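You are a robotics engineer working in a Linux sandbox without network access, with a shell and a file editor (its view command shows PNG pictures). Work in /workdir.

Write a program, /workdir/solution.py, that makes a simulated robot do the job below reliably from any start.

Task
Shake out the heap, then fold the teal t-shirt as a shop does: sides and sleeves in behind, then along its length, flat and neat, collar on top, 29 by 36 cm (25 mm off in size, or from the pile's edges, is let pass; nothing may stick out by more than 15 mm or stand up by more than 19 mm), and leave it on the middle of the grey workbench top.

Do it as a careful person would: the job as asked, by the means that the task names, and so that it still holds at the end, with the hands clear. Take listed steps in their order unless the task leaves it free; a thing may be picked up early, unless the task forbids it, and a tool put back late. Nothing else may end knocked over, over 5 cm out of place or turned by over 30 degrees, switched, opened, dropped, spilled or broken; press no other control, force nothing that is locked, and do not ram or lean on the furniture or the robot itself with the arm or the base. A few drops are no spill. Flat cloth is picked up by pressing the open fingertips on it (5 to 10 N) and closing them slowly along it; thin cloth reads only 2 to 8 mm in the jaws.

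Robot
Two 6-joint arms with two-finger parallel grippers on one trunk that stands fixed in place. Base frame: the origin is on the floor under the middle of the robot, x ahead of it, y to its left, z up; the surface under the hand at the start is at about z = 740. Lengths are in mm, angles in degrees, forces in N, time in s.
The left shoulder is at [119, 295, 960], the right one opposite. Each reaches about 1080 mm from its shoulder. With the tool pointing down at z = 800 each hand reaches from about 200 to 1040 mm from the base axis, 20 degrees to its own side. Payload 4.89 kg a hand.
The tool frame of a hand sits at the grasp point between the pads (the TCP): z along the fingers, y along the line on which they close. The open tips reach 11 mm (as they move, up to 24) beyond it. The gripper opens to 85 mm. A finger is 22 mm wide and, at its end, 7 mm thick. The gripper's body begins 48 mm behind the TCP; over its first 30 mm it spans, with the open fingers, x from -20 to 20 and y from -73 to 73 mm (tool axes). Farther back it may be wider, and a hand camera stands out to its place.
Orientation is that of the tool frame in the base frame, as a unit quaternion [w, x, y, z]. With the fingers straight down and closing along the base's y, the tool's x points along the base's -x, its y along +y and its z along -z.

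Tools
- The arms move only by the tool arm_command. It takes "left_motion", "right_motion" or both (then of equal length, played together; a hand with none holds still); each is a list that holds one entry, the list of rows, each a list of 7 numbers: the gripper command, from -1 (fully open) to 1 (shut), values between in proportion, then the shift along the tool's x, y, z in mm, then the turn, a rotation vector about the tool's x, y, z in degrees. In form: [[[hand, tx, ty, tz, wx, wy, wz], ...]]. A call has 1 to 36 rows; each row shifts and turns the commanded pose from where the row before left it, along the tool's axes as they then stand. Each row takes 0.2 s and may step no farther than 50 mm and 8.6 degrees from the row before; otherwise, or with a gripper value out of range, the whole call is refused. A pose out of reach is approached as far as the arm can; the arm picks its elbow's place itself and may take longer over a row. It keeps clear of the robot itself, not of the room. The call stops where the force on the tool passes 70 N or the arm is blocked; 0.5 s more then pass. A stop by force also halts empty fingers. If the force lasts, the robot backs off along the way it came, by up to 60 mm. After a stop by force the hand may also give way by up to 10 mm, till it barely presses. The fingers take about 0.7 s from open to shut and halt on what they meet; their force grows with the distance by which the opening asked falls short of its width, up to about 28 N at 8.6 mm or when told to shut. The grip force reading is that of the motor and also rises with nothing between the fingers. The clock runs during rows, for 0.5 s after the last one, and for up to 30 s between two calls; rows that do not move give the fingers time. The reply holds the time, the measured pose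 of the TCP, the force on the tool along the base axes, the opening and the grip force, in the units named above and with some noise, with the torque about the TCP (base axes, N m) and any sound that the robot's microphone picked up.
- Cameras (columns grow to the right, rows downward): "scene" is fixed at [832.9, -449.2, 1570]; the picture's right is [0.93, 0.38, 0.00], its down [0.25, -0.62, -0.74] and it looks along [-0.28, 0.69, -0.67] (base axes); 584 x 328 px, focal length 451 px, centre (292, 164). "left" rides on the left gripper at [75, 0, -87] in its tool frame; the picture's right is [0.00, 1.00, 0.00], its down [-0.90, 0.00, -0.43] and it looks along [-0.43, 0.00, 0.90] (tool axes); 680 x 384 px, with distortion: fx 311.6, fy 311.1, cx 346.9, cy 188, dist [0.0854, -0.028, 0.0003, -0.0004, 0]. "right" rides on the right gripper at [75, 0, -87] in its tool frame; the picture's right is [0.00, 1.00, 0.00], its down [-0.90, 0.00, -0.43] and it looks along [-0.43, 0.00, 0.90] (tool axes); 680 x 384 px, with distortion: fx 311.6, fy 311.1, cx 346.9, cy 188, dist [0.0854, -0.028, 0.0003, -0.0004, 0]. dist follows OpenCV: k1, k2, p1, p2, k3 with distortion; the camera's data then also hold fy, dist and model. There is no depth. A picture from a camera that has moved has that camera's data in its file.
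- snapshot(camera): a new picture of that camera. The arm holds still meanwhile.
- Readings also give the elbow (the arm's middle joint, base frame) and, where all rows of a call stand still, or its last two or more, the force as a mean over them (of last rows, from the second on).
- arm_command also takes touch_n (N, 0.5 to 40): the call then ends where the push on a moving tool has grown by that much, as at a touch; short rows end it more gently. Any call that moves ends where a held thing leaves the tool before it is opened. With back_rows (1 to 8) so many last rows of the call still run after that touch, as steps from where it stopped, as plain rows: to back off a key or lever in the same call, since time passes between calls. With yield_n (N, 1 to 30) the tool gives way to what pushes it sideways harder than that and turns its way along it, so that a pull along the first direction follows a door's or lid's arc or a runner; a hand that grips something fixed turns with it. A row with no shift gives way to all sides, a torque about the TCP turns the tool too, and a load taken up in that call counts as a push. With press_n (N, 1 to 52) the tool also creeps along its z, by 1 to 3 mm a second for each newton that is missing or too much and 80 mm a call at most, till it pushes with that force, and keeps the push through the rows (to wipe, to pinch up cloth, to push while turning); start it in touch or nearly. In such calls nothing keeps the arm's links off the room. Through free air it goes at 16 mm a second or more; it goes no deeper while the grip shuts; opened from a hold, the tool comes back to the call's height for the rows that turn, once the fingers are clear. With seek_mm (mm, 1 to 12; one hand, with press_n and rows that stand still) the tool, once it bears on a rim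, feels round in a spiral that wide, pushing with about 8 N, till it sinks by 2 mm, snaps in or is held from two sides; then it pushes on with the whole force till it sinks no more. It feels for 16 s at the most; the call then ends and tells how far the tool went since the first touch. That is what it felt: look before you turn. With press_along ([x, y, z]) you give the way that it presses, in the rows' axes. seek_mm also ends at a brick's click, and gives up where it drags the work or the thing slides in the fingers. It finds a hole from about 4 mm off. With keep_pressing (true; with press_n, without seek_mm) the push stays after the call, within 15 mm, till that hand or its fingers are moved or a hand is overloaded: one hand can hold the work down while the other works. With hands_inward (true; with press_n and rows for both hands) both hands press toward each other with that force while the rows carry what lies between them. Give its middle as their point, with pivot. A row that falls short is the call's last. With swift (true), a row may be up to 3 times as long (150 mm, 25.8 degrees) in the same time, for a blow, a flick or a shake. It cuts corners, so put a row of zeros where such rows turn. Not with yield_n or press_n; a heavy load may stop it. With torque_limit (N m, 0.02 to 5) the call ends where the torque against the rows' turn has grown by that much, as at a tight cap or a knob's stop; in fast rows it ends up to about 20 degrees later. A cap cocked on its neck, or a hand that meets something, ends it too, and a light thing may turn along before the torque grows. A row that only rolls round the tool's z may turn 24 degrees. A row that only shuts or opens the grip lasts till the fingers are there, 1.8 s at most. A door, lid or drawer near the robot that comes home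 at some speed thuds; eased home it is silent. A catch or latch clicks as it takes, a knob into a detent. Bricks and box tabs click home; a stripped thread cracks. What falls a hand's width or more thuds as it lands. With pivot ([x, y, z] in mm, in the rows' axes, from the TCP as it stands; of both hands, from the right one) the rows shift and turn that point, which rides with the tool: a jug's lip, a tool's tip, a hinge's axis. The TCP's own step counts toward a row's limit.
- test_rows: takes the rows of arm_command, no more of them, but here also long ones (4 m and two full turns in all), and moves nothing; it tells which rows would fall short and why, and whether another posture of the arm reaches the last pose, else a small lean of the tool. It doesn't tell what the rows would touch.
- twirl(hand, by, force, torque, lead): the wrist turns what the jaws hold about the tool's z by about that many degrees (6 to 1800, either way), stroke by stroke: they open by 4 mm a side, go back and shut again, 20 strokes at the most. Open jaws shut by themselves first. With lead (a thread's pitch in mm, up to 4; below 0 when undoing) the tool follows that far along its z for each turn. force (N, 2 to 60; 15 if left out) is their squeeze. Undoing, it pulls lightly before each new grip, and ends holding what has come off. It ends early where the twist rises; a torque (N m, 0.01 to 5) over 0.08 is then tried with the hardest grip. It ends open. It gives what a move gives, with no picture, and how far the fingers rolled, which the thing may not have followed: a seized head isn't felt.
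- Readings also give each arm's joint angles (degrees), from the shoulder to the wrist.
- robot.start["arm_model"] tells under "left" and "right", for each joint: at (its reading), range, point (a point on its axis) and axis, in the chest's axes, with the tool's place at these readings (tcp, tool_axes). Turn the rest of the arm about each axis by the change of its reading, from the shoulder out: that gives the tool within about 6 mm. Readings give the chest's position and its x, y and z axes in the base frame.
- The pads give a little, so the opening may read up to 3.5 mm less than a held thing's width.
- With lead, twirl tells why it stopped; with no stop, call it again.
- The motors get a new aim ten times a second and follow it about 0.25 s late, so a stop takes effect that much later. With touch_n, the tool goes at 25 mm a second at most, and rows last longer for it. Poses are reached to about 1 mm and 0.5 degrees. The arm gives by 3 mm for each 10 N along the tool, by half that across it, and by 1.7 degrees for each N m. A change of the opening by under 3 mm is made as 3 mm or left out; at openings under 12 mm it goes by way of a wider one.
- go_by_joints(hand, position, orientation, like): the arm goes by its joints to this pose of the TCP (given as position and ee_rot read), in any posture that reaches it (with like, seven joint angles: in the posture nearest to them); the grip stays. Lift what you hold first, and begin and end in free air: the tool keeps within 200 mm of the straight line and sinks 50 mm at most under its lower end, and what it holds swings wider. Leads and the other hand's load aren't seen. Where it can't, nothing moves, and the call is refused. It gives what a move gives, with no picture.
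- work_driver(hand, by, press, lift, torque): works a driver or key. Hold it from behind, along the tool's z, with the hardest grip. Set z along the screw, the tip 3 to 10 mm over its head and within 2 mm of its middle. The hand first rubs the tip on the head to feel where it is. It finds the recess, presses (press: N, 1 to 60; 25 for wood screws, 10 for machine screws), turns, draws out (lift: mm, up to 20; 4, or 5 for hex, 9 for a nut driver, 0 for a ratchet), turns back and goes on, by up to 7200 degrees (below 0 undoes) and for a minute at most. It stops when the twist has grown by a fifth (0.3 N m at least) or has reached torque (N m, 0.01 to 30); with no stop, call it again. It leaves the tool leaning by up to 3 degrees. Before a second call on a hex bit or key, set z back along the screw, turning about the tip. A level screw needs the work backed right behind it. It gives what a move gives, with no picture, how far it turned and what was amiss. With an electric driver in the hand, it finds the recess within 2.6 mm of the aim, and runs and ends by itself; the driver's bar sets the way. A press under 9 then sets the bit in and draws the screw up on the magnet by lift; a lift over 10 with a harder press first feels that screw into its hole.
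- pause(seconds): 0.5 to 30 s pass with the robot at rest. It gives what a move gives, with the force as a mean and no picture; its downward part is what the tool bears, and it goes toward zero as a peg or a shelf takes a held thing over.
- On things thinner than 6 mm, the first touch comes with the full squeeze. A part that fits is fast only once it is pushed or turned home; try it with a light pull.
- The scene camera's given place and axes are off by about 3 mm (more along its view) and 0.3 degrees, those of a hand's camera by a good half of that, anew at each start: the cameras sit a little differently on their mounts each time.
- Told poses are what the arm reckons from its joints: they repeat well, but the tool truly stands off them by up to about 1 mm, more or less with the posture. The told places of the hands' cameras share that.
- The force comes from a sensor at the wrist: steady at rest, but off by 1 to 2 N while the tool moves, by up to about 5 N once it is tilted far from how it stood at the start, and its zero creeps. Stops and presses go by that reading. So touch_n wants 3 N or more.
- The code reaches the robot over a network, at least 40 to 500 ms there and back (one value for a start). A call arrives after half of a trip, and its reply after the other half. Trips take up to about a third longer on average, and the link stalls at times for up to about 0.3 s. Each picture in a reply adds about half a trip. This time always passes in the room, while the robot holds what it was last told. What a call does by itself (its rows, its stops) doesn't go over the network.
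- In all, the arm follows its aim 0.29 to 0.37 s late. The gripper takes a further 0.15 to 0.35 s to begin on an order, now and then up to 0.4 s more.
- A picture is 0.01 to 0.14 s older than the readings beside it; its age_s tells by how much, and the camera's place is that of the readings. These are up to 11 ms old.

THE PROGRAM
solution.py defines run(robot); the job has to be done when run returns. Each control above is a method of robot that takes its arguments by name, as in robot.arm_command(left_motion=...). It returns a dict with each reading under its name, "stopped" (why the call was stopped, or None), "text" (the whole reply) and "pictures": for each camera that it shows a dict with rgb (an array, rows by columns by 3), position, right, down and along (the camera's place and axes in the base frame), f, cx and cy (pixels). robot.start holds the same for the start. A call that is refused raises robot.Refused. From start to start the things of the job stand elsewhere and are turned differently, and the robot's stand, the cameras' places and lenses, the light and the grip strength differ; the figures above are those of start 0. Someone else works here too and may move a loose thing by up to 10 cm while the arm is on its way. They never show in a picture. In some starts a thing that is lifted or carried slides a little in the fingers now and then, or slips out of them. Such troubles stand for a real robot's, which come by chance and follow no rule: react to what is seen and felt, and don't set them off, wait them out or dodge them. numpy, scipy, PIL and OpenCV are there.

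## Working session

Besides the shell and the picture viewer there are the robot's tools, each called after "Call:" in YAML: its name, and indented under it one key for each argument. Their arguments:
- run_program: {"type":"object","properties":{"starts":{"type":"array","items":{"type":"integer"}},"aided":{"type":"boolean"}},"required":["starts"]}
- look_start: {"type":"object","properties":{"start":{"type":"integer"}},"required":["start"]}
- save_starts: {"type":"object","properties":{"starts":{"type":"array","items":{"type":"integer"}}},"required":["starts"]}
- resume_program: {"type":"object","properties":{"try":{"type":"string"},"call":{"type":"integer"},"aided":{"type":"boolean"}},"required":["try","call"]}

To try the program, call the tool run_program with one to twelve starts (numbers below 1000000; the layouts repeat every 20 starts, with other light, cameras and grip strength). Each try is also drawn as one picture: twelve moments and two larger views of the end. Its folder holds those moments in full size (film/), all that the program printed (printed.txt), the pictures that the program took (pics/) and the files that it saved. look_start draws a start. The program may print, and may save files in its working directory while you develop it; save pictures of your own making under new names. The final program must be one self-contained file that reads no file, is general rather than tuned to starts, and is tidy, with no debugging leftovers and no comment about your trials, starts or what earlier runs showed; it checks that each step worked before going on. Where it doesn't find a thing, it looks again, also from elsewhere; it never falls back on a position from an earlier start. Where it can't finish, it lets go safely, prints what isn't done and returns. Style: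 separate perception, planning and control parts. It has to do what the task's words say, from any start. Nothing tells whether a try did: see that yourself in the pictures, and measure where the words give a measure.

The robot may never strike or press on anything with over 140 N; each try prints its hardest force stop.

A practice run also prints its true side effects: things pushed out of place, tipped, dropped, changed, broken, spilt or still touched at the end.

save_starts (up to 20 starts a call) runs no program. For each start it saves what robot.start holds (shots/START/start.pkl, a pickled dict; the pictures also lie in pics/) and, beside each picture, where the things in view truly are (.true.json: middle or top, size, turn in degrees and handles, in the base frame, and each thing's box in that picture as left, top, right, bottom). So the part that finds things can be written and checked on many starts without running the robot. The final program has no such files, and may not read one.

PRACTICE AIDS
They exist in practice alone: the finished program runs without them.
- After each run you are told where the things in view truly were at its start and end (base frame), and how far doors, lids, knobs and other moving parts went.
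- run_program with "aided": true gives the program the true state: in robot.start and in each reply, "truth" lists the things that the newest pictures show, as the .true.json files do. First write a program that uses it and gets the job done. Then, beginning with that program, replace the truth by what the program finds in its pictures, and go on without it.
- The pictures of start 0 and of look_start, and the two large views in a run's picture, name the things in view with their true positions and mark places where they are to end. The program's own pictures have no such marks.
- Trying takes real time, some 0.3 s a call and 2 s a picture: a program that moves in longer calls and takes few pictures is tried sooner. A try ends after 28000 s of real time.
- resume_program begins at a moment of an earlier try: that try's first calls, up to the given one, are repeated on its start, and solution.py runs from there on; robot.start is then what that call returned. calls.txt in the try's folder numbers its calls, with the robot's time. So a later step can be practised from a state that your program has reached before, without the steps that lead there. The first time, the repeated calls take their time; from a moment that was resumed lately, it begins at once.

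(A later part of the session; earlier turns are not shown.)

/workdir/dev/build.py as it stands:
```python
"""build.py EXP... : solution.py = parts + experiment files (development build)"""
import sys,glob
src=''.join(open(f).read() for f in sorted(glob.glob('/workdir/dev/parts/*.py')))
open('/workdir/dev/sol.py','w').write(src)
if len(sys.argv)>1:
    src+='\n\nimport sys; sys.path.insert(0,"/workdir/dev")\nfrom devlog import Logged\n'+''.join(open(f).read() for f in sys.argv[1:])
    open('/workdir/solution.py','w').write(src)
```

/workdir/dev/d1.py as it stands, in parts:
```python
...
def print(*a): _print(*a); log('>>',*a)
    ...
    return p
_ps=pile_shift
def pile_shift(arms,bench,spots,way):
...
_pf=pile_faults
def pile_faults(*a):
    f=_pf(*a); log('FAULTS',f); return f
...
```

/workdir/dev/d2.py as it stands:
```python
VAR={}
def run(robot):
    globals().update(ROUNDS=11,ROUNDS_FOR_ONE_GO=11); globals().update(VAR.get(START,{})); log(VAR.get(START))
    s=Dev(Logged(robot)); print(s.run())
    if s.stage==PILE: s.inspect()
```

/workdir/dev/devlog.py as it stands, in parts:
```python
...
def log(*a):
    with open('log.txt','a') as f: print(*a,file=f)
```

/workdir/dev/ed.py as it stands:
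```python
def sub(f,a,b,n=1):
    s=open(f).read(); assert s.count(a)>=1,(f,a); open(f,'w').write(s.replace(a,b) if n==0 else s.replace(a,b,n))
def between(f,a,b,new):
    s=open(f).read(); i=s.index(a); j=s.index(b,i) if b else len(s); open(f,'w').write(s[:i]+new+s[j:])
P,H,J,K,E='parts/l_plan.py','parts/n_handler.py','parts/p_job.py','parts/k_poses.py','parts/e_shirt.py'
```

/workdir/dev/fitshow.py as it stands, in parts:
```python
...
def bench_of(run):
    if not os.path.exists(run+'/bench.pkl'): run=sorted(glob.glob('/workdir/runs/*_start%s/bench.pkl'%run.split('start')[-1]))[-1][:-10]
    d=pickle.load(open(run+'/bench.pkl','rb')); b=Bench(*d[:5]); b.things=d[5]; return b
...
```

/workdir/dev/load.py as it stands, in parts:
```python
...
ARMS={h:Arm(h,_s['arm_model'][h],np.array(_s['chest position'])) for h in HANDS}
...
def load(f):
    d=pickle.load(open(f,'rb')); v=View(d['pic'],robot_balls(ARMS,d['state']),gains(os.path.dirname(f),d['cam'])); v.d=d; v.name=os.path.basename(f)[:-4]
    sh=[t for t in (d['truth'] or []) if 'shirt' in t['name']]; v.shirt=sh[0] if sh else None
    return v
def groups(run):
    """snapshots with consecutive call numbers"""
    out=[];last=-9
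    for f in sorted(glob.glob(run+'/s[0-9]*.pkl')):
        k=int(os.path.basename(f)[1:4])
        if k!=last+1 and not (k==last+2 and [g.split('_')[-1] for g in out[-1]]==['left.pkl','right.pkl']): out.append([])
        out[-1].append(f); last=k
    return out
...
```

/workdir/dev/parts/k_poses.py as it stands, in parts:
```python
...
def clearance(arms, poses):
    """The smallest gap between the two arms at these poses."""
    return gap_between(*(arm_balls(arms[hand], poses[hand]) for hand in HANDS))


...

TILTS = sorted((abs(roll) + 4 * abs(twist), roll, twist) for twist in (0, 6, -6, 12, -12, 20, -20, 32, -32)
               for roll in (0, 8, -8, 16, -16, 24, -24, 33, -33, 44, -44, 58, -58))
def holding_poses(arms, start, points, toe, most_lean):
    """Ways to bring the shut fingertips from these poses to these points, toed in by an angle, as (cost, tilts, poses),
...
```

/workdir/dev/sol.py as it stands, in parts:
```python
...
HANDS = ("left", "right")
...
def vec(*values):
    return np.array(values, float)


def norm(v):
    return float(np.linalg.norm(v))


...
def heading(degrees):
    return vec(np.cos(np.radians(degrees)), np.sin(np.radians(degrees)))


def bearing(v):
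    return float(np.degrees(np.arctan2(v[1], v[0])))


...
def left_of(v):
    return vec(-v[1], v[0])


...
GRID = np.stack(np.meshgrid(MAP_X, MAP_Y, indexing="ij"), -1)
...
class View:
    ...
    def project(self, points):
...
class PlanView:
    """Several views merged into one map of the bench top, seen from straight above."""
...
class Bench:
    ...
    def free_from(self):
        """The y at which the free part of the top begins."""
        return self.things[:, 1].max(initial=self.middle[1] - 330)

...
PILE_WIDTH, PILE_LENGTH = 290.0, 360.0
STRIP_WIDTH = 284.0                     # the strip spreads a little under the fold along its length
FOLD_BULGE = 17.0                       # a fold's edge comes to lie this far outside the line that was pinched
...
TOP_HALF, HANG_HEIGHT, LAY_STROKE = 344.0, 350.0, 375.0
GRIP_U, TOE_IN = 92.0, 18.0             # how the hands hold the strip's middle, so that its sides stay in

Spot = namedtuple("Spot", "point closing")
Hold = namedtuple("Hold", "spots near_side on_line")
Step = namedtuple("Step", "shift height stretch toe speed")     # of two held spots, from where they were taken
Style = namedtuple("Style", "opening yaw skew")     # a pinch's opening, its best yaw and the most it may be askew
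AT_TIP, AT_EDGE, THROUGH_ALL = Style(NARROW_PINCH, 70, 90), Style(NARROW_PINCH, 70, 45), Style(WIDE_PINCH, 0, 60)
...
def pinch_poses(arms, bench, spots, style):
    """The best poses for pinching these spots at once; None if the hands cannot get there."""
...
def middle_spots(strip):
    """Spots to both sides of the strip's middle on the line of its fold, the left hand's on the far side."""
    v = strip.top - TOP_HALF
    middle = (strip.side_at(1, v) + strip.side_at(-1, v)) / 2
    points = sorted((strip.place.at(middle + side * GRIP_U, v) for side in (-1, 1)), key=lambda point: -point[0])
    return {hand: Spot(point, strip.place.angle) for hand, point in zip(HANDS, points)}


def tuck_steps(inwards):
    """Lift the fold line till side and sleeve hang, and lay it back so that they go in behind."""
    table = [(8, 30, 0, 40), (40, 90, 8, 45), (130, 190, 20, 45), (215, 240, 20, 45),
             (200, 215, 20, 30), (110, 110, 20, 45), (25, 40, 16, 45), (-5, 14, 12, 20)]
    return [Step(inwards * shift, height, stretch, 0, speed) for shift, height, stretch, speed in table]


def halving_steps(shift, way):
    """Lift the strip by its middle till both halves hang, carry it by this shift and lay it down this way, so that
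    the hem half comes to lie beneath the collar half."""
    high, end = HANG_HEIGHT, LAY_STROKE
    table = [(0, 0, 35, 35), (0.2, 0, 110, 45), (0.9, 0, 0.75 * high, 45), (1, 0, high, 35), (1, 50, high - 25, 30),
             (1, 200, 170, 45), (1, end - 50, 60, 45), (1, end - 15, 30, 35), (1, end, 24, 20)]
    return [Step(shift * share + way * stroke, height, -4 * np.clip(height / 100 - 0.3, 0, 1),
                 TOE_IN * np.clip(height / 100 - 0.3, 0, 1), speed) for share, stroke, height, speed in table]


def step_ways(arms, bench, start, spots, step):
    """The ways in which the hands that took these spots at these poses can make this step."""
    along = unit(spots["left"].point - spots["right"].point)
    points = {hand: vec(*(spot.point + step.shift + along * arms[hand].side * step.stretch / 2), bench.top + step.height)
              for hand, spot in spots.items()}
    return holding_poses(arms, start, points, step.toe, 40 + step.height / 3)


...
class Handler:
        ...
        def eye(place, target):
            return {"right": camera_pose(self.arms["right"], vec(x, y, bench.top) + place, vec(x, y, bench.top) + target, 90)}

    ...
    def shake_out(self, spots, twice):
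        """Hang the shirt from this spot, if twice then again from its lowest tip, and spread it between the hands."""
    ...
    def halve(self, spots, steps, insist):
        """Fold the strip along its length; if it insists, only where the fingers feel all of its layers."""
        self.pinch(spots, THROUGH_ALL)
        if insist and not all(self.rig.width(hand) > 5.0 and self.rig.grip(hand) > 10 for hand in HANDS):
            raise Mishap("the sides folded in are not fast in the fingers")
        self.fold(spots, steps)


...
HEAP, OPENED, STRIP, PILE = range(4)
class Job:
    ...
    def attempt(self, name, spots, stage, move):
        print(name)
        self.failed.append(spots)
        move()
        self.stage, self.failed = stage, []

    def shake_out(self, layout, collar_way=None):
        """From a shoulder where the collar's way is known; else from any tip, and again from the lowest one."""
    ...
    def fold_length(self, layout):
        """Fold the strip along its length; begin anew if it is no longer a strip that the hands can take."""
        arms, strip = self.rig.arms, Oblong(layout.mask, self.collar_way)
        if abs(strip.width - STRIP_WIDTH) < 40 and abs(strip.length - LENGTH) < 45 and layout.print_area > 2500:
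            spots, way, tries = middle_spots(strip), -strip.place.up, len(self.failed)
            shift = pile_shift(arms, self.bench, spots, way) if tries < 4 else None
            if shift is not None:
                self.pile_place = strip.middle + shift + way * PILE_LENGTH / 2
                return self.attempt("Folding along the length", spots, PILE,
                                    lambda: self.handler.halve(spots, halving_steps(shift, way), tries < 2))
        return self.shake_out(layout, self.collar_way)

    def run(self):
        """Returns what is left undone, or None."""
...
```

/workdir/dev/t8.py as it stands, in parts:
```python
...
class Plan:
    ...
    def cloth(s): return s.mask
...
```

```bash
cd /workdir/dev; cat > e31.py <<'E'
from ed import *
sub(K,'(abs(roll) + 4 * abs(twist), roll, twist)','(abs(roll) + 3 * abs(twist) + twist ** 2 / 5, roll, twist)')
sub(P,'STRIP_WIDTH = 284.0','STRIP_WIDTH = 282.0')
E
python e31.py; sed -i 's/ROUNDS=11,ROUNDS_FOR_ONE_GO=11/ROUNDS=9,ROUNDS_FOR_ONE_GO=9/' d2.py; python build.py d1.py d2.py; python t8.py 14: 4: 4:r 13:a 17:r 16: | grep -v '^>>\|^Shak\|^Lay\|^Fold\|^Spread\|HOLD\|90\]; L\[0, 0, 90' | cut -c1-300
```

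```text
== start 14:
the shirt is folded, but not right in its place
bench [ 394. 1200. -296.  923.] 90.0
HALVE shift [96. 66.] pile off middle [-100.   11.] cpu 0.3
   path L[-1, 0, 0] R[28, 15, 13]; L[-14, 0, 0] R[45, 34, 3]; L[-12, 8, 1] R[48, 54, -7]; L[2, 0, 0] R[48, 54, -7]; L[-6, 0, 0] R[48, 54, -7]; L[-18, 0, 0] R[48, 33, 2]; L[-5, 0, 0] R[33, 14, 13]; L[0, 0, 0] R[27, 7, 15]; L[0, 0, 0] R[27, 7, 15];
 pinch {'left': [693.0, 439.0, 757.0, 0.0, -0.0, -0.0], 'right': [501.0, 437.0, 761.0, 27.0, 7.0, 15.0]}
 time 128.00000000000006
== start 4:
the shirt is folded, but not right in its place
bench [ 428. 1241. -346.  873.] 15.0
HALVE shift [36. 66.] pile off middle [-170.  -14.] cpu 0.7
   path L[-1, 0, 0] R[11, 0, 0]; L[-14, 0, 0] R[25, 15, -3]; L[-12, 0, 0] R[31, 40, -11]; L[-12, 0, 0] R[26, 55, -12]; L[-18, 0, 0] R[33, 53, -16]; L[-18, 0, 0] R[29, 22, -6]; L[-5, 0, 0] R[15, 8, -1]; L[0, 0, 0] R[10, 0, 0]; L[0, 0, 0] R[10, 0, 0];
 pinch {'left': [721.0, 364.0, 757.0, 0.0, 0.0, 0.0], 'right': [534.0, 364.0, 759.0, 10.0, 0.0, 0.0]}
 time 130.20000000000005
== start 4:r
ARMS CLOSE [38, 58, 54, 33, 34, 30, 22, 17, 19, 27, 43, 53, 63, 74, 85, 64, 42, 21, 10, 9, 17, 31, 46, 54, 64, 52, 53, 38, 42, 46] {'left': [761.0, 179.0, 997.0, -15.0, -14.0, -2.0], 'right': [564.0, 174.0, 998.0, 28.0, -0.0, -0.0]}
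None
bench [ 428. 1241. -346.  873.] 15.0
HALVE shift [  36. -342.] pile off middle [-170.  -50.] cpu 1.2
   path L[-1, 0, 0] R[11, 0, 0]; L[-14, 0, 0] R[24, 0, 0]; L[-18, -8, -1] R[28, 7, -2]; L[-19, -32, -5] R[28, 0, 0]; L[-19, -23, -4] R[28, 0, 0]; L[-12, -8, -1] R[28, 0, 0]; L[-5, 0, 0] R[15, 0, 0]; L[0, 0, 0] R[10, 8, -1]; L[0, 0, 0] R[10, 16, -2];
 pinch {'left': [721.0, 375.0, 757.0, 0.0, -0.0, -0.0], 'right': [534.0, 375.0, 759.0, 10.0, -0.0, -0.0]}
 time 130.40000000000003
== start 13:a
the shirt is folded, but not right in its place
bench [ 440. 1246. -458.  767.] -97.5
HALVE shift [-6. -6.] pile off middle [-135.  -17.] cpu 0.8
   path L[-1, 0, 0] R[11, 0, 0]; L[-14, 0, 0] R[25, 15, -3]; L[-12, -8, -1] R[29, 30, -8]; L[-6, 0, 0] R[29, 30, -8]; L[-12, -8, -1] R[29, 30, -8]; L[-18, -8, -1] R[28, 15, -4]; L[-5, 0, 0] R[15, 0, 0]; L[0, 0, 0] R[10, 0, 0]; L[0, 0, 0] R[10, 0, 0];
 pinch {'left': [806.0, 324.0, 757.0, 0.0, 0.0, 0.0], 'right': [619.0, 324.0, 759.0, 10.0, 0.0, 0.0]}
 time 127.40000000000005
== start 17:r
None
bench [ 398. 1200. -353.  868.] 22.5
HALVE shift [  63. -345.] pile off middle [-135.  -40.] cpu 0.9
   path L[-1, 0, 0] R[11, 0, 0]; L[-14, 0, 0] R[24, 8, -2]; L[-18, -8, -1] R[28, 7, -2]; L[-19, -32, -5] R[28, 0, 0]; L[-19, -23, -4] R[28, 0, 0]; L[-18, -8, -1] R[28, 15, -4]; L[-5, 0, 0] R[15, 8, -1]; L[0, 0, 0] R[10, 16, -1]; L[0, 0, 0] R[10, 16, -1];
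 pinch {'left': [693.0, 383.0, 757.0, 0.0, 0.0, 0.0], 'right': [506.0, 382.0, 759.0, 10.0, 0.0, 0.0]}
 time 133.60000000000005
== start 16:
the shirt is folded, but not right in its place
bench [ 357. 1150. -352.  863.] 60.0
HALVE shift [87. 66.] pile off middle [-65.  39.] cpu 0.4
   path L[-1, 0, 0] R[21, 8, -2]; L[-14, 0, 0] R[36, 29, -11]; L[-12, 0, 0] R[38, 51, -18]; L[-6, 0, 0] R[31, 53, -15]; L[-6, 0, 0] R[44, 48, -22]; L[-18, 0, 0] R[40, 28, -12]; L[-5, 0, 0] R[25, 7, -2]; L[0, 0, 0] R[20, 0, 0]; L[0, 0, 0] R[20, 0, 0];
 pinch {'left': [693.0, 409.0, 757.0, 0.0, -0.0, -0.0], 'right': [503.0, 409.0, 760.0, 20.0, -0.0, -0.0]}
 time 131.00000000000006
```

```bash
cd /workdir/dev; cat > t25.py <<'E'
from load import *
from fitshow import bench_of
b=bench_of('/workdir/runs/028_start14')
spots={'left':Spot(vec(693,439),90),'right':Spot(vec(509,439),90)}; start=pinch_poses(ARMS,b,spots,THROUGH_ALL); print({h:p.round() for h,p in start.items()})
for dy in (66,36):
  for dx in (96,61,26,-9,-44):
    st=halving_steps(vec(dx,dy),vec(0,-1)); w=step_ways(ARMS,b,start,spots,st[3])
    print(dx,dy,[(round(c),t.tolist(),round(clearance(ARMS,p))) for c,t,p in w[:2]])
for y in (400,415,425,439,450):
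  for x in (470,490,509):
    spots={'left':Spot(vec(x+184,y),90),'right':Spot(vec(x,y),90)}; start=pinch_poses(ARMS,b,spots,THROUGH_ALL); print(x,y,start and [p[3:].round().tolist() for p in start.values()],end=' | ')
  print()
E
python t25.py
```

```text
{'left': array([693., 439., 757.,   0.,   0.,   0.]), 'right': array([501., 437., 761.,  27.,   7.,  15.])}
96 66 [(223, [0.0, -20.0, 58.0, 6.0], 37), (231, [8.0, -20.0, 58.0, 6.0], 42)]
61 66 [(211, [16.0, -12.0, 58.0, 12.0], 31), (228, [8.0, -12.0, 58.0, 12.0], 27)]
26 66 [(239, [16.0, -6.0, 58.0, 20.0], 33), (247, [24.0, -6.0, 58.0, 20.0], 35)]
-9 66 [(239, [16.0, -6.0, 58.0, 20.0], 34), (246, [8.0, -6.0, 58.0, 20.0], 29)]
-44 66 [(259, [24.0, -6.0, 58.0, 20.0], 30), (277, [16.0, -6.0, 58.0, 20.0], 26)]
96 36 [(200, [0.0, -20.0, 58.0, 0.0], 32), (202, [0.0, -12.0, 58.0, 12.0], 30)]
61 36 [(188, [0.0, -12.0, 58.0, 12.0], 34), (196, [8.0, -12.0, 58.0, 12.0], 36)]
26 36 [(223, [0.0, -6.0, 58.0, 20.0], 39), (231, [-8.0, -6.0, 58.0, 20.0], 37)]
-9 36 [(223, [0.0, -6.0, 58.0, 20.0], 37), (231, [-8.0, -6.0, 58.0, 20.0], 33)]
-44 36 [(315, [24.0, -6.0, 58.0, 12.0], 8), (323, [16.0, -6.0, 58.0, 12.0], 5)]
470 400 [[0.0, 0.0, 0.0], [10.0, 0.0, 0.0]] | 490 400 [[0.0, 0.0, 0.0], [10.0, 0.0, 0.0]] | 509 400 [[0.0, 0.0, 0.0], [20.0, 0.0, 0.0]] | 
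470 415 [[0.0, 0.0, 0.0], [20.0, 0.0, 0.0]] | 490 415 [[0.0, 0.0, 0.0], [20.0, 0.0, 0.0]] | 509 415 [[0.0, 0.0, 0.0], [28.0, 0.0, 0.0]] | 
470 425 [[0.0, 0.0, 0.0], [20.0, 0.0, 0.0]] | 490 425 [[0.0, 0.0, 0.0], [28.0, 0.0, 0.0]] | 509 425 [[0.0, 0.0, 0.0], [28.0, 0.0, 0.0]] | 
470 439 [[0.0, 0.0, 0.0], [28.0, 0.0, 0.0]] | 490 439 [[0.0, 0.0, 0.0], [35.0, 0.0, 0.0]] | 509 439 [[0.0, 0.0, 0.0], [27.0, 7.0, 15.0]] | 
470 450 [[0.0, 0.0, 0.0], [19.0, 5.0, 15.0]] | 490 450 [[0.0, 0.0, 0.0], [27.0, 7.0, 15.0]] | 509 450 [[0.0, 0.0, 0.0], [27.0, 7.0, 15.0]] | 
```

```bash
cd /workdir/dev; cat > e32.py <<'E'
from ed import *
sub(P,'''Step = namedtuple("Step", "shift height stretch toe speed")     # of two held spots, from where they were taken''',
'''Step = namedtuple("Step", "shift swing height stretch toe speed")   # of two held spots, from where they were taken''')
sub(P,'return [Step(inwards * shift, height, stretch, 0, speed)','return [Step(inwards * shift, 0, height, stretch, 0, speed)')
between(P,'def halving_steps','def pile_faults','''def halving_steps(shift, swing, way):
    """Lift the strip by its middle till both halves hang, carry it by this shift, turn it by this swing and lay it
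    down towards the side on which the hem half hangs (this way, before the turn), so that the collar half is on top."""
    high, end, slide, onward = HANG_HEIGHT, LAY_STROKE, way * (shift @ way), heading(bearing(way) + swing)
    table = [(slide * share, 0, height, speed)
             for share, height, speed in ((0, 35, 35), (0.25, 110, 45), (0.75, 0.75 * high, 45), (1, high, 35))]
    table += [((slide + shift) / 2, swing / 2, high + 12, 30), (shift, swing, high, 30)]
    table += [(shift + onward * stroke, swing, height, speed) for stroke, height, speed in
              ((50, high - 25, 30), (200, 170, 45), (end - 50, 60, 45), (end - 15, 30, 35), (end, 24, 20))]
    hanging = np.clip([row[2] / 100 - 0.3 for row in table], 0, 1)
    return [Step(*row[:3], -4 * share, TOE_IN * share, row[3]) for row, share in zip(table, hanging)]


def step_ways(arms, bench, start, spots, step):
    """The ways in which the hands that took these spots at these poses can make this step."""
    middle, across = (spots["left"].point + spots["right"].point) / 2, spots["left"].point - spots["right"].point
    spoke = heading(bearing(across) + step.swing) * (norm(across) + step.stretch) / 2
    points = {hand: vec(*(middle + step.shift + spoke * arms[hand].side), bench.top + step.height) for hand in HANDS}
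    swung = {hand: vec(*pose[:3], *heading(bearing(pose[3:5]) + step.swing) * norm(pose[3:5]), pose[5] + step.swing)
             for hand, pose in start.items()}
    return holding_poses(arms, swung, points, step.toe, 40 + step.height / 3)


def plan_halving(arms, bench, spots, way):
    """The steps that fold the strip along its length and the pile's place, which is clear of other things and as near
    the middle of the top as an easy reach allows; None if there is no such place."""
    start, held = pinch_poses(arms, bench, spots, THROUGH_ALL), (spots["left"].point + spots["right"].point) / 2
    options, best = [], (np.inf, None)
    for swing, dx, dy in product(SWINGS, range(-30, -200, -32), (60, 0, -60)) if start else ():
        onward, place = heading(bearing(way) + swing), bench.middle + vec(dx, dy)
        peak = place - onward * PILE_LENGTH / 2
        corners = np.array([peak + onward * along + left_of(onward) * across
                            for along in (-15, LAY_STROKE + 30) for across in (-165, 165)])
        place[1] += max(0.0, bench.free_from() + 10 - corners[:, 1].min())
        if corners[:, 0].min() > bench.near + 20:
            options.append(((norm(place - bench.middle) / 20) ** 2, place, place - onward * PILE_LENGTH / 2 - held, swing))
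    for cost, place, shift, swing in sorted(options, key=lambda option: option[0]):
        steps = halving_steps(shift, swing, way)
        for step in (steps[-1], steps[5], steps[3]):
            ways = step_ways(arms, bench, start, spots, step) if cost < best[0] else []
            cost += ways[0][0] if ways else np.inf
        if cost < best[0]:
            best = (cost, (steps, place))
    return best[1]


''')
sub(P,'Spot = namedtuple','SWINGS = (0, 90)\n\nSpot = namedtuple')
between(J,'            spots, way, tries','        return self.shake_out(layout, self.collar_way)\n\n    def run','''            spots, tries = middle_spots(strip), len(self.failed)
            plan = plan_halving(arms, self.bench, spots, -strip.place.up) if tries < 4 else None
            if plan:
                steps, self.pile_place = plan
                self.attempt("Folding along the length", spots, PILE, lambda: self.handler.halve(spots, steps, tries < 2))
                self.collar_way += steps[-1].swing
                return None
''')
s=open('d1.py').read(); i=s.index('_ps=pile_shift'); j=s.index('_pf=')
s=s[:i]+'''_ps=plan_halving
def plan_halving(arms,bench,spots,way):
    import time; t=time.process_time()
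    p=_ps(arms,bench,spots,way)
    log('HALVE',None if p is None else 'shift %s swing %d pile off middle %s cpu %.1f'%(p[0][5].shift.round(),p[0][5].swing,(p[1]-bench.middle).round(),time.process_time()-t)); return p
'''+s[j:]
open('d1.py','w').write(s)
E
python e32.py; python build.py d1.py d2.py; python t8.py 14: 4: 4:r 13:a 17:r 16: 7:a 7:ar| grep -v '^>>\|^Shak\|^Lay\|^Fold\|^Spread\|HOLD\|path L.0, 0, 90' | cut -c1-340
```

```text
== start 14:
the shirt is folded, but not right in its width and its length and its place
bench [ 394. 1200. -296.  923.] 90.0
HALVE shift [ -46. -173.] swing 90 pile off middle [-62. -48.] cpu 1.7
   path L[-1, 0, 0] R[28, 15, 13]; L[-14, 0, 0] R[45, 34, 3]; L[-18, 0, 0] R[51, 41, -3]; L[-18, 0, 0] R[51, 41, -3]; L[-13, -13, 45] R[18, 47, 54]; L[0, -18, 90] R[-8, 45, 106]; L[0, -18, 90] R[-8, 45, 106]; L[0, -18, 90] R[-1, 45, 109]; L[0, -5, 90] R[14, 33, 112]; L[0, 0, 90] R[23, 28, 113]; L[0, 0, 90] R[33, 29, 116];
 pinch {'left': [693.0, 439.0, 757.0, 0.0, -0.0, -0.0], 'right': [501.0, 437.0, 761.0, 27.0, 7.0, 15.0]}
 time 131.80000000000007
== start 4:
the shirt is folded, but not right in its width and its length and its place
bench [ 428. 1241. -346.  873.] 15.0
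HALVE shift [ -68. -161.] swing 90 pile off middle [-94. -60.] cpu 1.8
   path L[-1, 0, 0] R[11, 0, 0]; L[-14, 0, 0] R[24, 8, -2]; L[-18, -8, -1] R[29, 22, -6]; L[-18, -8, -1] R[29, 22, -6]; L[-13, -13, 45] R[15, 25, 43]; L[0, -18, 90] R[0, 28, 90]; L[0, -18, 90] R[0, 28, 90]; L[0, -18, 90] R[0, 28, 90]; L[0, -5, 90] R[16, 16, 92]; L[0, 0, 90] R[24, 10, 92]; L[0, 0, 90] R[33, 11, 93];
 pinch {'left': [721.0, 364.0, 757.0, 0.0, 0.0, 0.0], 'right': [534.0, 364.0, 759.0, 10.0, 0.0, 0.0]}
 time 131.20000000000005
== start 4:r
the shirt is folded, but not right in its width and its length
bench [ 428. 1241. -346.  873.] 15.0
HALVE shift [ 324. -172.] swing 90 pile off middle [-62. -60.] cpu 1.8
   path L[-1, 0, 0] R[11, 0, 0]; L[-14, 0, 0] R[24, 7, -2]; L[-18, -8, -1] R[29, 22, -6]; L[-18, -15, -3] R[29, 22, -6]; L[-2, -24, 42] R[20, 20, 45]; L[15, -18, 87] R[40, 31, 101]; L[8, -18, 89] R[30, 29, 98]; L[0, -18, 90] R[7, 28, 92]; L[0, -5, 90] R[0, 15, 90]; L[0, 0, 90] R[0, 10, 90]; L[0, 0, 90] R[0, 10, 90];
 pinch {'left': [721.0, 375.0, 757.0, 0.0, -0.0, -0.0], 'right': [534.0, 375.0, 759.0, 10.0, -0.0, -0.0]}
 time 132.80000000000004
== start 13:a
the shirt is folded, but not right in its width and its length and its place
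bench [ 440. 1246. -458.  767.] -97.5
HALVE shift [-145. -169.] swing 90 pile off middle [-94.   0.] cpu 2.5
   path L[-1, 0, 0] R[11, 0, 0]; L[-14, -8, -1] R[24, 8, -2]; L[-19, -23, -4] R[28, 15, -4]; L[-13, -32, -4] R[28, 0, 0]; L[-7, -18, 44] R[20, 20, 45]; L[0, -18, 90] R[0, 28, 90]; L[0, -18, 90] R[0, 28, 90]; L[0, -18, 90] R[0, 28, 90]; L[0, -5, 90] R[8, 15, 91]; L[0, 0, 90] R[24, 10, 92]; L[0, 0, 90] R[24, 10, 92];
 pinch {'left': [806.0, 324.0, 757.0, 0.0, 0.0, 0.0], 'right': [619.0, 324.0, 759.0, 10.0, 0.0, 0.0]}
 time 128.60000000000005
== start 17:r
the shirt is folded, but not right in its width and its length
bench [ 398. 1200. -353.  868.] 22.5
HALVE shift [ 284. -185.] swing 90 pile off middle [-94. -60.] cpu 1.7
   path L[-1, 0, 0] R[11, 0, 0]; L[-14, 0, 0] R[24, 8, -2]; L[-18, -8, -1] R[29, 22, -6]; L[-18, -8, -1] R[29, 22, -6]; L[-7, -18, 44] R[20, 20, 45]; L[8, -18, 89] R[22, 29, 96]; L[0, -18, 90] R[15, 28, 94]; L[0, -18, 90] R[0, 28, 90]; L[0, -5, 90] R[0, 15, 90]; L[0, 0, 90] R[0, 10, 90]; L[0, 0, 90] R[0, 10, 90];
 pinch {'left': [693.0, 383.0, 757.0, 0.0, 0.0, 0.0], 'right': [506.0, 382.0, 759.0, 10.0, 0.0, 0.0]}
 time 135.80000000000007
== start 16:
the shirt is folded, but not right in its width and its length and its place
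bench [ 357. 1150. -352.  863.] 60.0
HALVE shift [ -90. -153.] swing 90 pile off middle [-62.   0.] cpu 1.9
   path L[-1, 0, 0] R[21, 8, -2]; L[-14, 0, 0] R[36, 29, -11]; L[-18, 0, 0] R[42, 37, -16]; L[-18, 0, 0] R[42, 37, -16]; L[-13, -13, 45] R[18, 37, 39]; L[0, -18, 90] R[0, 38, 90]; L[0, -18, 90] R[0, 38, 90]; L[0, -18, 90] R[0, 38, 90]; L[0, -5, 90] R[8, 25, 92]; L[0, 0, 90] R[15, 20, 93]; L[0, 0, 90] R[15, 20, 93];
 pinch {'left': [693.0, 409.0, 757.0, 0.0, -0.0, -0.0], 'right': [503.0, 409.0, 760.0, 20.0, -0.0, -0.0]}
 time 134.20000000000007
== start 7:a
the shirt is folded, but not right in its width and its length and its place
bench [ 348. 1149. -448.  775.] -82.5
HALVE shift [-115. -221.] swing 90 pile off middle [-62. -60.] cpu 1.6
   path L[-1, 0, 0] R[11, 0, 0]; L[-14, 0, 0] R[24, 0, 0]; L[-18, -8, -1] R[28, 15, -4]; L[-18, -8, -1] R[28, 7, -2]; L[-13, -13, 45] R[20, 20, 45]; L[0, -18, 90] R[0, 28, 90]; L[0, -18, 90] R[0, 28, 90]; L[0, -18, 90] R[0, 28, 90]; L[0, -5, 90] R[0, 15, 90]; L[0, 0, 90] R[0, 10, 90]; L[0, 0, 90] R[0, 10, 90];
 pinch {'left': [713.0, 324.0, 757.0, 0.0, -0.0, -0.0], 'right': [526.0, 324.0, 759.0, 10.0, -0.0, -0.0]}
 time 128.00000000000006
== start 7:ar
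the shirt is folded, but not right in its width and its length
bench [ 348. 1149. -448.  775.] -82.5
HALVE shift [ 245. -147.] swing 90 pile off middle [-62.   0.] cpu 1.8
   path L[-1, 0, 0] R[11, 0, 0]; L[-14, 0, 0] R[24, 7, -2]; L[-18, 0, 0] R[29, 22, -6]; L[-18, 0, 0] R[29, 22, -6]; L[-7, -18, 44] R[20, 20, 45]; L[0, -18, 90] R[15, 28, 94]; L[0, -18, 90] R[7, 28, 92]; L[0, -18, 90] R[0, 28, 90]; L[0, -5, 90] R[0, 15, 90]; L[0, 0, 90] R[0, 10, 90]; L[0, 0, 90] R[0, 10, 90];
 pinch {'left': [713.0, 310.0, 757.0, 0.0, -0.0, -0.0], 'right': [526.0, 310.0, 759.0, 10.0, -0.0, -0.0]}
 time 128.00000000000006
```

```bash
cd /workdir/dev; python - <<'E'
from ed import *
sub(P,'''        for step in (steps[-1], steps[5], steps[3]):
            ways = step_ways(arms, bench, start, spots, step) if cost < best[0] else []
            cost += ways[0][0] if ways else np.inf''','''        for weight, step in ((2, steps[-1]), (1, steps[5]), (1, steps[3])):
            ways = step_ways(arms, bench, start, spots, step) if cost < best[0] else []
            cost += weight * ways[0][0] if ways else np.inf''')
E
python build.py d1.py d2.py; python t8.py 14: 4: 13:a | grep  'HALVE' | cut -c1-340
```

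```text
HALVE shift [-110. -173.] swing 90 pile off middle [-126.  -48.] cpu 1.7
HALVE shift [-100. -161.] swing 90 pile off middle [-126.  -60.] cpu 2.3
HALVE shift [-145. -169.] swing 90 pile off middle [-94.   0.] cpu 2.8
```

Call:
run_program:
  starts: [34,24,37,31,36,40]
  aided: true

```text
start 34: the program ran to its end; ended at 314 s after 151 calls; force stops 0; side effects: none; picture: runs/029_start34/film.png
truly, at the start (base frame, mm): teal t-shirt middle [742.0, 326.0, 786.0], its own corners (two of the hem, then the upper outer ends) [[644.0, 368.0, 742.0], [675.0, 350.0, 741.0], [645.0, 287.0, 770.0], [646.0, 300.0, 744.0]], the middle of its top edge [800.0, 305.0, 819.0], 12% lying open; washing basket middle [722.0, -97.0, 775.0], turned 160.0 degrees
truly, at the end (base frame, mm): middle of the grey workbench top top [755.0, 310.0, 740.0], turned -90.0 degrees; teal t-shirt middle [628.0, 511.0, 746.0], its own corners (two of the hem, then the upper outer ends) [[478.0, 157.0, 762.0], [784.0, 271.0, 741.0], [908.0, 699.0, 741.0], [588.0, 649.0, 752.0]], the middle of its top edge [584.0, 810.0, 742.0], 72% lying open
Shaking the shirt out
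Laying the shirt out by one side
Laying the shirt out by one side
Folding the first side in behind
Folding the second side in behind
Folding along the length
That did not work: the sides folded in are not fast in the fingers
Shaking the shirt out
That did not work: the left hand holds no cloth
Shaking the shirt out
Laying the shirt out by one side
the shirt is not folded

start 24: the program ran to its end; ended at 217 s after 103 calls; force stops 0; side effects: none; picture: runs/029_start24/film.png
truly, at the start (base frame, mm): teal t-shirt middle [792.0, 276.0, 786.0], its own corners (two of the hem, then the upper outer ends) [[694.0, 318.0, 742.0], [725.0, 300.0, 741.0], [695.0, 237.0, 770.0], [696.0, 250.0, 744.0]], the middle of its top edge [850.0, 255.0, 819.0], 12% lying open; washing basket middle [851.0, -168.0, 775.0], turned -159.0 degrees
truly, at the end (base frame, mm): middle of the grey workbench top top [805.0, 260.0, 740.0], turned -90.0 degrees; teal t-shirt middle [821.0, 190.0, 754.0], its own corners (two of the hem, then the upper outer ends) [[685.0, 137.0, 751.0], [646.0, 256.0, 745.0], [749.0, 155.0, 770.0], [746.0, 203.0, 746.0]], the middle of its top edge [651.0, 185.0, 742.0], 28% lying open; washing basket middle [851.0, -168.0, 775.0], turned -159.0 degrees
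Shaking the shirt out
Laying the shirt out by one side
Laying the shirt out by one side
Folding the first side in behind
Folding the second side in behind
Folding along the length
None

start 37: the program ran to its end; ended at 338 s after 152 calls; force stops 0; side effects: none; picture: runs/029_start37/film.png
truly, at the start (base frame, mm): teal t-shirt middle [751.0, 255.0, 781.0], its own corners (two of the hem, then the upper outer ends) [[846.0, 267.0, 749.0], [743.0, 232.0, 741.0], [838.0, 362.0, 748.0], [827.0, 190.0, 741.0]], the middle of its top edge [645.0, 289.0, 744.0], 12% lying open
truly, at the end (base frame, mm): middle of the grey workbench top top [755.0, 260.0, 740.0], turned -90.0 degrees; teal t-shirt middle [635.0, 401.0, 743.0], its own corners (two of the hem, then the upper outer ends) [[439.0, 44.0, 754.0], [742.0, 41.0, 741.0], [614.0, 576.0, 743.0], [370.0, 577.0, 682.0]], the middle of its top edge [680.0, 704.0, 742.0], 75% lying open
Shaking the shirt out
Laying the shirt out by one side
Laying the shirt out by one side
Folding the first side in behind
Folding the second side in behind
Folding along the length
That did not work: the sides folded in are not fast in the fingers
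Shaking the shirt out
Laying the shirt out by one side
Folding the first side in behind
the shirt is not folded

start 31: the program ran to its end; ended at 243 s after 118 calls; force stops 0; side effects: none; picture: runs/029_start31/film.png
truly, at the start (base frame, mm): teal t-shirt middle [749.0, 213.0, 786.0], its own corners (two of the hem, then the upper outer ends) [[847.0, 171.0, 742.0], [815.0, 189.0, 741.0], [845.0, 253.0, 770.0], [844.0, 239.0, 744.0]], the middle of its top edge [691.0, 235.0, 819.0], 12% lying open; washing basket middle [864.0, -186.0, 775.0], turned 166.0 degrees
truly, at the end (base frame, mm): middle of the grey workbench top top [755.0, 210.0, 740.0], turned -90.0 degrees; teal t-shirt middle [700.0, 157.0, 753.0], its own corners (two of the hem, then the upper outer ends) [[877.0, 285.0, 756.0], [850.0, 116.0, 748.0], [784.0, 127.0, 749.0], [772.0, 156.0, 762.0]], the middle of its top edge [860.0, 147.0, 743.0], 28% lying open; washing basket middle [864.0, -186.0, 775.0], turned 166.0 degrees
Shaking the shirt out
Spreading the shirt by two tips
Laying the shirt out by one side
Folding the first side in behind
Folding the first side in behind
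Folding the second side in behind
Folding along the length
None

start 36: the program ran to its end; ended at 313 s after 132 calls; force stops 0; side effects: none; picture: runs/029_start36/film.png
truly, at the start (base frame, mm): teal t-shirt middle [691.0, 276.0, 786.0], its own corners (two of the hem, then the upper outer ends) [[593.0, 319.0, 742.0], [625.0, 300.0, 741.0], [595.0, 237.0, 770.0], [596.0, 250.0, 744.0]], the middle of its top edge [750.0, 255.0, 819.0], 12% lying open; washing basket middle [707.0, -123.0, 775.0], turned 161.0 degrees
truly, at the end (base frame, mm): teal t-shirt middle [711.0, 232.0, 755.0], its own corners (two of the hem, then the upper outer ends) [[577.0, 129.0, 750.0], [561.0, 311.0, 744.0], [633.0, 229.0, 746.0], [644.0, 214.0, 747.0]], the middle of its top edge [539.0, 226.0, 742.0], 28% lying open; washing basket middle [707.0, -123.0, 775.0], turned 161.0 degrees
Shaking the shirt out
Laying the shirt out by one side
Shaking the shirt out
Laying the shirt out by one side
Folding the first side in behind
Folding the second side in behind
Folding along the length
None

start 40: the program ran to its end; ended at 223 s after 107 calls; force stops 0; side effects: none; picture: runs/029_start40/film.png
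truly, at the start (base frame, mm): teal t-shirt middle [592.0, 276.0, 786.0], its own corners (two of the hem, then the upper outer ends) [[494.0, 319.0, 742.0], [525.0, 300.0, 741.0], [495.0, 237.0, 770.0], [496.0, 250.0, 744.0]], the middle of its top edge [650.0, 255.0, 819.0], 12% lying open; washing basket middle [801.0, -118.0, 775.0], turned -173.0 degrees
truly, at the end (base frame, mm): middle of the grey workbench top top [605.0, 260.0, 740.0], turned -90.0 degrees; teal t-shirt middle [683.0, 231.0, 753.0], its own corners (two of the hem, then the upper outer ends) [[522.0, 169.0, 745.0], [516.0, 306.0, 742.0], [622.0, 252.0, 745.0], [599.0, 236.0, 753.0]], the middle of its top edge [514.0, 224.0, 744.0], 28% lying open; washing basket middle [801.0, -118.0, 775.0], turned -173.0 degrees
Shaking the shirt out
That did not work: the left hand holds no cloth
Shaking the shirt out
Laying the shirt out by one side
Folding the first side in behind
Folding the second side in behind
Folding along the length
None
```

```bash
cd /workdir; for s in 34 24 37 31 36 40; do echo == $s; grep -h 'SHAPE\|HALVE\|^bench\|FAULTS\|did not' runs/029_start$s/log.txt | cut -c1-220; grep -A9 'Folding along' runs/029_start$s/log.txt | grep '^pinch\|press_n' | cut -c1-200; done; cd dev; cat > pile2.py <<'E'
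"""pile2.py out runs... : the last look (plan view, best hand picture) and the two side views"""
from load import *
cols=[]
for run in sys.argv[2:]:
    run,g=(run+':-1').split(':')[:2]; G=groups('/workdir/runs/'+run); looks=[x for x in G if len(x)>=3]
    vs=[load(f) for f in looks[int(g)]]; c=GRID[PlanView(vs,758).cloth()].mean(0); n=int(os.environ.get('PX',460)); R=int(os.environ.get('R',240))
    ax=np.linspace(R,-R,n); Gd=np.stack(np.meshgrid(c[0]+ax,c[1]+ax,indexing='ij'),-1); P=np.dstack([Gd,np.full((n,n),760)])
    best=max(vs[:-1],key=lambda v:cv2.remap(v.free.astype(np.float32),v.project(P),None,cv2.INTER_LINEAR)[n//6:-n//6,n//6:-n//6].mean()-norm(v.eye[:2]-c)/20000)
    ims=[cv2.remap(best.rgb,best.project(P),None,cv2.INTER_CUBIC)]
    if len(G[-1])==2 and g=='-1':
        for f in G[-1]:
            v=load(f); p=v.project(np.array([*c,760.])).astype(int); r=200
            ims.append(cv2.resize(np.pad(v.rgb,((r,r),(r,r),(0,0)))[p[1]+r-110:p[1]+r+110,p[0]:p[0]+2*r],(n,n*11//20),interpolation=cv2.INTER_CUBIC))
    else: ims+=[np.zeros((n*11//20,n,3),np.float32)+1]*2
    im=np.vstack([np.clip(i[...,::-1]/np.median(ims[0])*150-30,0,255).astype(np.uint8) for i in ims]); cv2.putText(im,run,(4,14),0,0.5,(0,255,255),1); cols.append(im)
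k=int(os.environ.get('COLS',4)); cols+=[cols[0]*0]*(-len(cols)%k if len(cols)>k else 0)
cv2.imwrite(sys.argv[1],np.vstack([np.hstack(cols[i:i+k]) for i in range(0,len(cols),k)]))
E
python pile2.py /tmp/p.png 029_start{24,31,36,40}
```

```text
== 34
bench [ 400. 1201. -295.  923.] 80.0
SHAPE stage 2 widths [284, 280, 274, 274, 276] span 286 len 680 out 8 angle 90 mid [604. 451.] | true sides [655. 283. 658. 265.] top 765 hem from top [[-72.0, -682.0], [64.0, -672.0]] z [742. 749. 745. 741.]
HALVE shift [-110. -192.] swing 90 pile off middle [-126.  -59.] cpu 1.9
>> That did not work: the sides folded in are not fast in the fingers
SHAPE stage 2 widths [284, 282, 270, 272, 280] span 288 len 626 out 17 angle 90 mid [609. 454.] | true sides [594. 282. 597. 283.] top 775 hem from top [[-74.0, -636.0], [69.0, -618.0]] z [742. 748. 745. 741.]
>> That did not work: the left hand holds no cloth
pinch {'left': [696.0, 447.0, 757.0, 0.0, 0.0, 0.0], 'right': [504.0, 445.0, 761.0, 27.0, 7.0, 15.0]}
  #92 [2149 +44] t=195.4 (+3.1, 6 rows) {'press_n': 7} L [699, 446, 768] F[0.6, 0.6, 10.9] w7.2 g20 R [508, 446, 770] F[-0.4, -0.1, 9.1] w18.0 g4 
== 24
bench [ 440. 1247. -348.  868.] 20.0
SHAPE stage 2 widths [284, 276, 276, 274, 274] span 288 len 680 out 6 angle 90 mid [643. 396.] | true sides [657. 282. 654. 273.] top 763 hem from top [[-57.0, -672.0], [65.0, -683.0]] z [742. 743. 745. 741.]
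HALVE shift [ -73. -192.] swing 90 pile off middle [-94. -60.] cpu 1.9
SHAPE stage 3 widths [280, 286, 288, 294, 294] span 298 len 348 out 4 angle 182 mid [809. 191.] | true sides [275. 319. 263. 307.] top 781 hem from top [[-49.0, -48.0], [72.0, -14.0]] z [751. 745. 770. 746.]
FAULTS []
pinch {'left': [734.0, 392.0, 757.0, 0.0, -0.0, -0.0], 'right': [544.0, 392.0, 760.0, 20.0, -0.0, -0.0]}
  #89 [1858 +21] t=190.0 (+2.0, 2 rows) {'press_n': 7} L [735, 394, 762] F[1.2, -0.6, 6.4] w65.9 g2 R [547, 392, 765] F[-0.1, 0.9, 9.5] w56.7 g4 
  #90 [1894 +36] t=192.5 (+2.5, 6 rows) {'press_n': 7} L [735, 394, 769] F[-1.1, -1.6, 10.2] w8.9 g22 R [547, 392, 769] F[-0.5, -0.6, 9.3] w7.6 g21 
== 37
bench [ 396. 1197. -355.  868.] 15.0
SHAPE stage 2 widths [278, 272, 268, 268, 270] span 280 len 678 out 8 angle 271 mid [672. 376.] | true sides [658. 258. 657. 278.] top 767 hem from top [[-35.0, -673.0], [71.0, -689.0]] z [742. 742. 746. 741.]
HALVE shift [ 240. -180.] swing 90 pile off middle [-62. -60.] cpu 2.4
>> That did not work: the sides folded in are not fast in the fingers
SHAPE stage 2 widths [280, 272, 264, 266, 270] span 280 len 626 out 8 angle 271 mid [675. 377.] | true sides [608. 258. 603. 278.] top 775 hem from top [[-37.0, -621.0], [71.0, -637.0]] z [742. 742. 746. 741.]
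pinch {'left': [766.0, 383.0, 757.0, 0.0, 0.0, 1.0], 'right': [576.0, 379.0, 760.0, 20.0, 0.0, 1.0]}
  #93 [2081 +13] t=209.9 (+1.2, 2 rows) {'press_n': 7} L [765, 382, 761] F[-0.5, -0.8, 8.6] w66.1 g2 R [578, 378, 764] F[0.6, 0.6, 5.5] w66.1 g1 
  #94 [2103 +22] t=212.0 (+2.1, 6 rows) {'press_n': 7} L [766, 382, 767] F[-1.2, -0.9, 10.9] w23.2 g5 R [578, 378, 769] F[0.9, 1.3, 8.9] w25.2 g3 
== 31
bench [ 392. 1199. -403.  821.] -12.5
SHAPE stage 2 widths [282, 278, 272, 270, 278] span 288 len 682 out 9 angle 270 mid [605. 361.] | true sides [658. 278. 646. 285.] top 764 hem from top [[-81.0, -690.0], [44.0, -676.0]] z [742. 741. 742. 748.]
HALVE shift [ 340. -201.] swing 90 pile off middle [-30. -46.] cpu 2.4
SHAPE stage 3 widths [278, 282, 290, 298, 308] span 310 len 340 out 11 angle 362 mid [711. 159.] | true sides [269. 304. 306. 311.] top 779 hem from top [[-121.0, 0.0], [47.0, -32.0]] z [756. 748. 749. 762.]
FAULTS []
pinch {'left': [698.0, 364.0, 757.0, 0.0, 0.0, 0.0], 'right': [511.0, 363.0, 759.0, 10.0, 0.0, 0.0]}
  #104 [2493 +21] t=218.6 (+1.0, 2 rows) {'press_n': 7} L [700, 362, 762] F[-0.5, 0.1, 6.1] w65.6 g1 R [512, 362, 762] F[-0.7, -0.9, 6.7] w65.6 g1 
  #105 [2553 +61] t=221.1 (+2.5, 6 rows) {'press_n': 7} L [701, 362, 768] F[-0.2, -1.7, 10.8] w6.8 g18 R [513, 362, 768] F[-1.8, -1.0, 10.3] w6.4 g22 
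== 36
bench [ 342. 1147. -353.  870.] 60.0
SHAPE stage 2 widths [278, 268, 260, 260, 270] span 284 len 675 out 15 angle 91 mid [600. 436.] | true sides [656. 280. 647. 276.] top 767 hem from top [[-89.0, -676.0], [67.0, -668.0]] z [742. 743. 744. 741.]
HALVE shift [-127. -194.] swing 90 pile off middle [-94. -21.] cpu 2.1
SHAPE stage 3 widths [271, 280, 291, 302, 298] span 304 len 347 out 8 angle 182 mid [699. 232.] | true sides [294. 305. 256. 312.] top 785 hem from top [[-98.0, -48.0], [84.0, -39.0]] z [750. 744. 746. 747.]
FAULTS []
pinch {'left': [689.0, 430.0, 757.0, 0.0, 0.0, 1.0], 'right': [497.0, 427.0, 761.0, 28.0, 0.0, 1.0]}
  #118 [2853 +13] t=282.8 (+1.4, 2 rows) {'press_n': 7} L [692, 429, 762] F[-0.2, -1.0, 4.0] w65.5 g1 R [500, 427, 765] F[-1.4, 2.2, 6.0] w65.2 g0 
  #119 [2904 +51] t=286.7 (+3.9, 6 rows) {'press_n': 7} L [693, 429, 768] F[0.3, -0.5, 11.7] w6.8 g19 R [501, 428, 770] F[-2.4, 3.9, 8.1] w6.5 g15 
== 40
bench [ 244. 1044. -348.  871.] 60.0
>> That did not work: the left hand holds no cloth
SHAPE stage 2 widths [276, 274, 266, 266, 272] span 278 len 681 out 7 angle 90 mid [605. 430.] | true sides [660. 270. 660. 265.] top 765 hem from top [[-59.0, -691.0], [58.0, -680.0]] z [742. 741. 741. 745.]
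HALVE shift [-171. -191.] swing 90 pile off middle [-30. -26.] cpu 2.0
SHAPE stage 3 widths [272, 274, 282, 290, 286] span 290 len 347 out 4 angle 183 mid [670. 233.] | true sides [273. 308. 260. 300.] top 786 hem from top [[-57.0, -22.0], [80.0, -23.0]] z [745. 742. 745. 753.]
FAULTS []
pinch {'left': [697.0, 427.0, 757.0, 0.0, 0.0, 0.0], 'right': [505.0, 426.0, 761.0, 28.0, 0.0, 0.0]}
  #93 [2055 +11] t=195.5 (+1.3, 2 rows) {'press_n': 7} L [697, 427, 761] F[-0.3, 0.4, 6.5] w66.0 g1 R [507, 428, 764] F[-2.0, -0.7, 2.7] w64.7 g1 
  #94 [2091 +36] t=198.5 (+3.0, 6 rows) {'press_n': 7} L [697, 427, 768] F[-1.0, -1.6, 12.8] w7.3 g16 R [509, 428, 769] F[-1.2, -1.5, 8.0] w7.6 g29 
```

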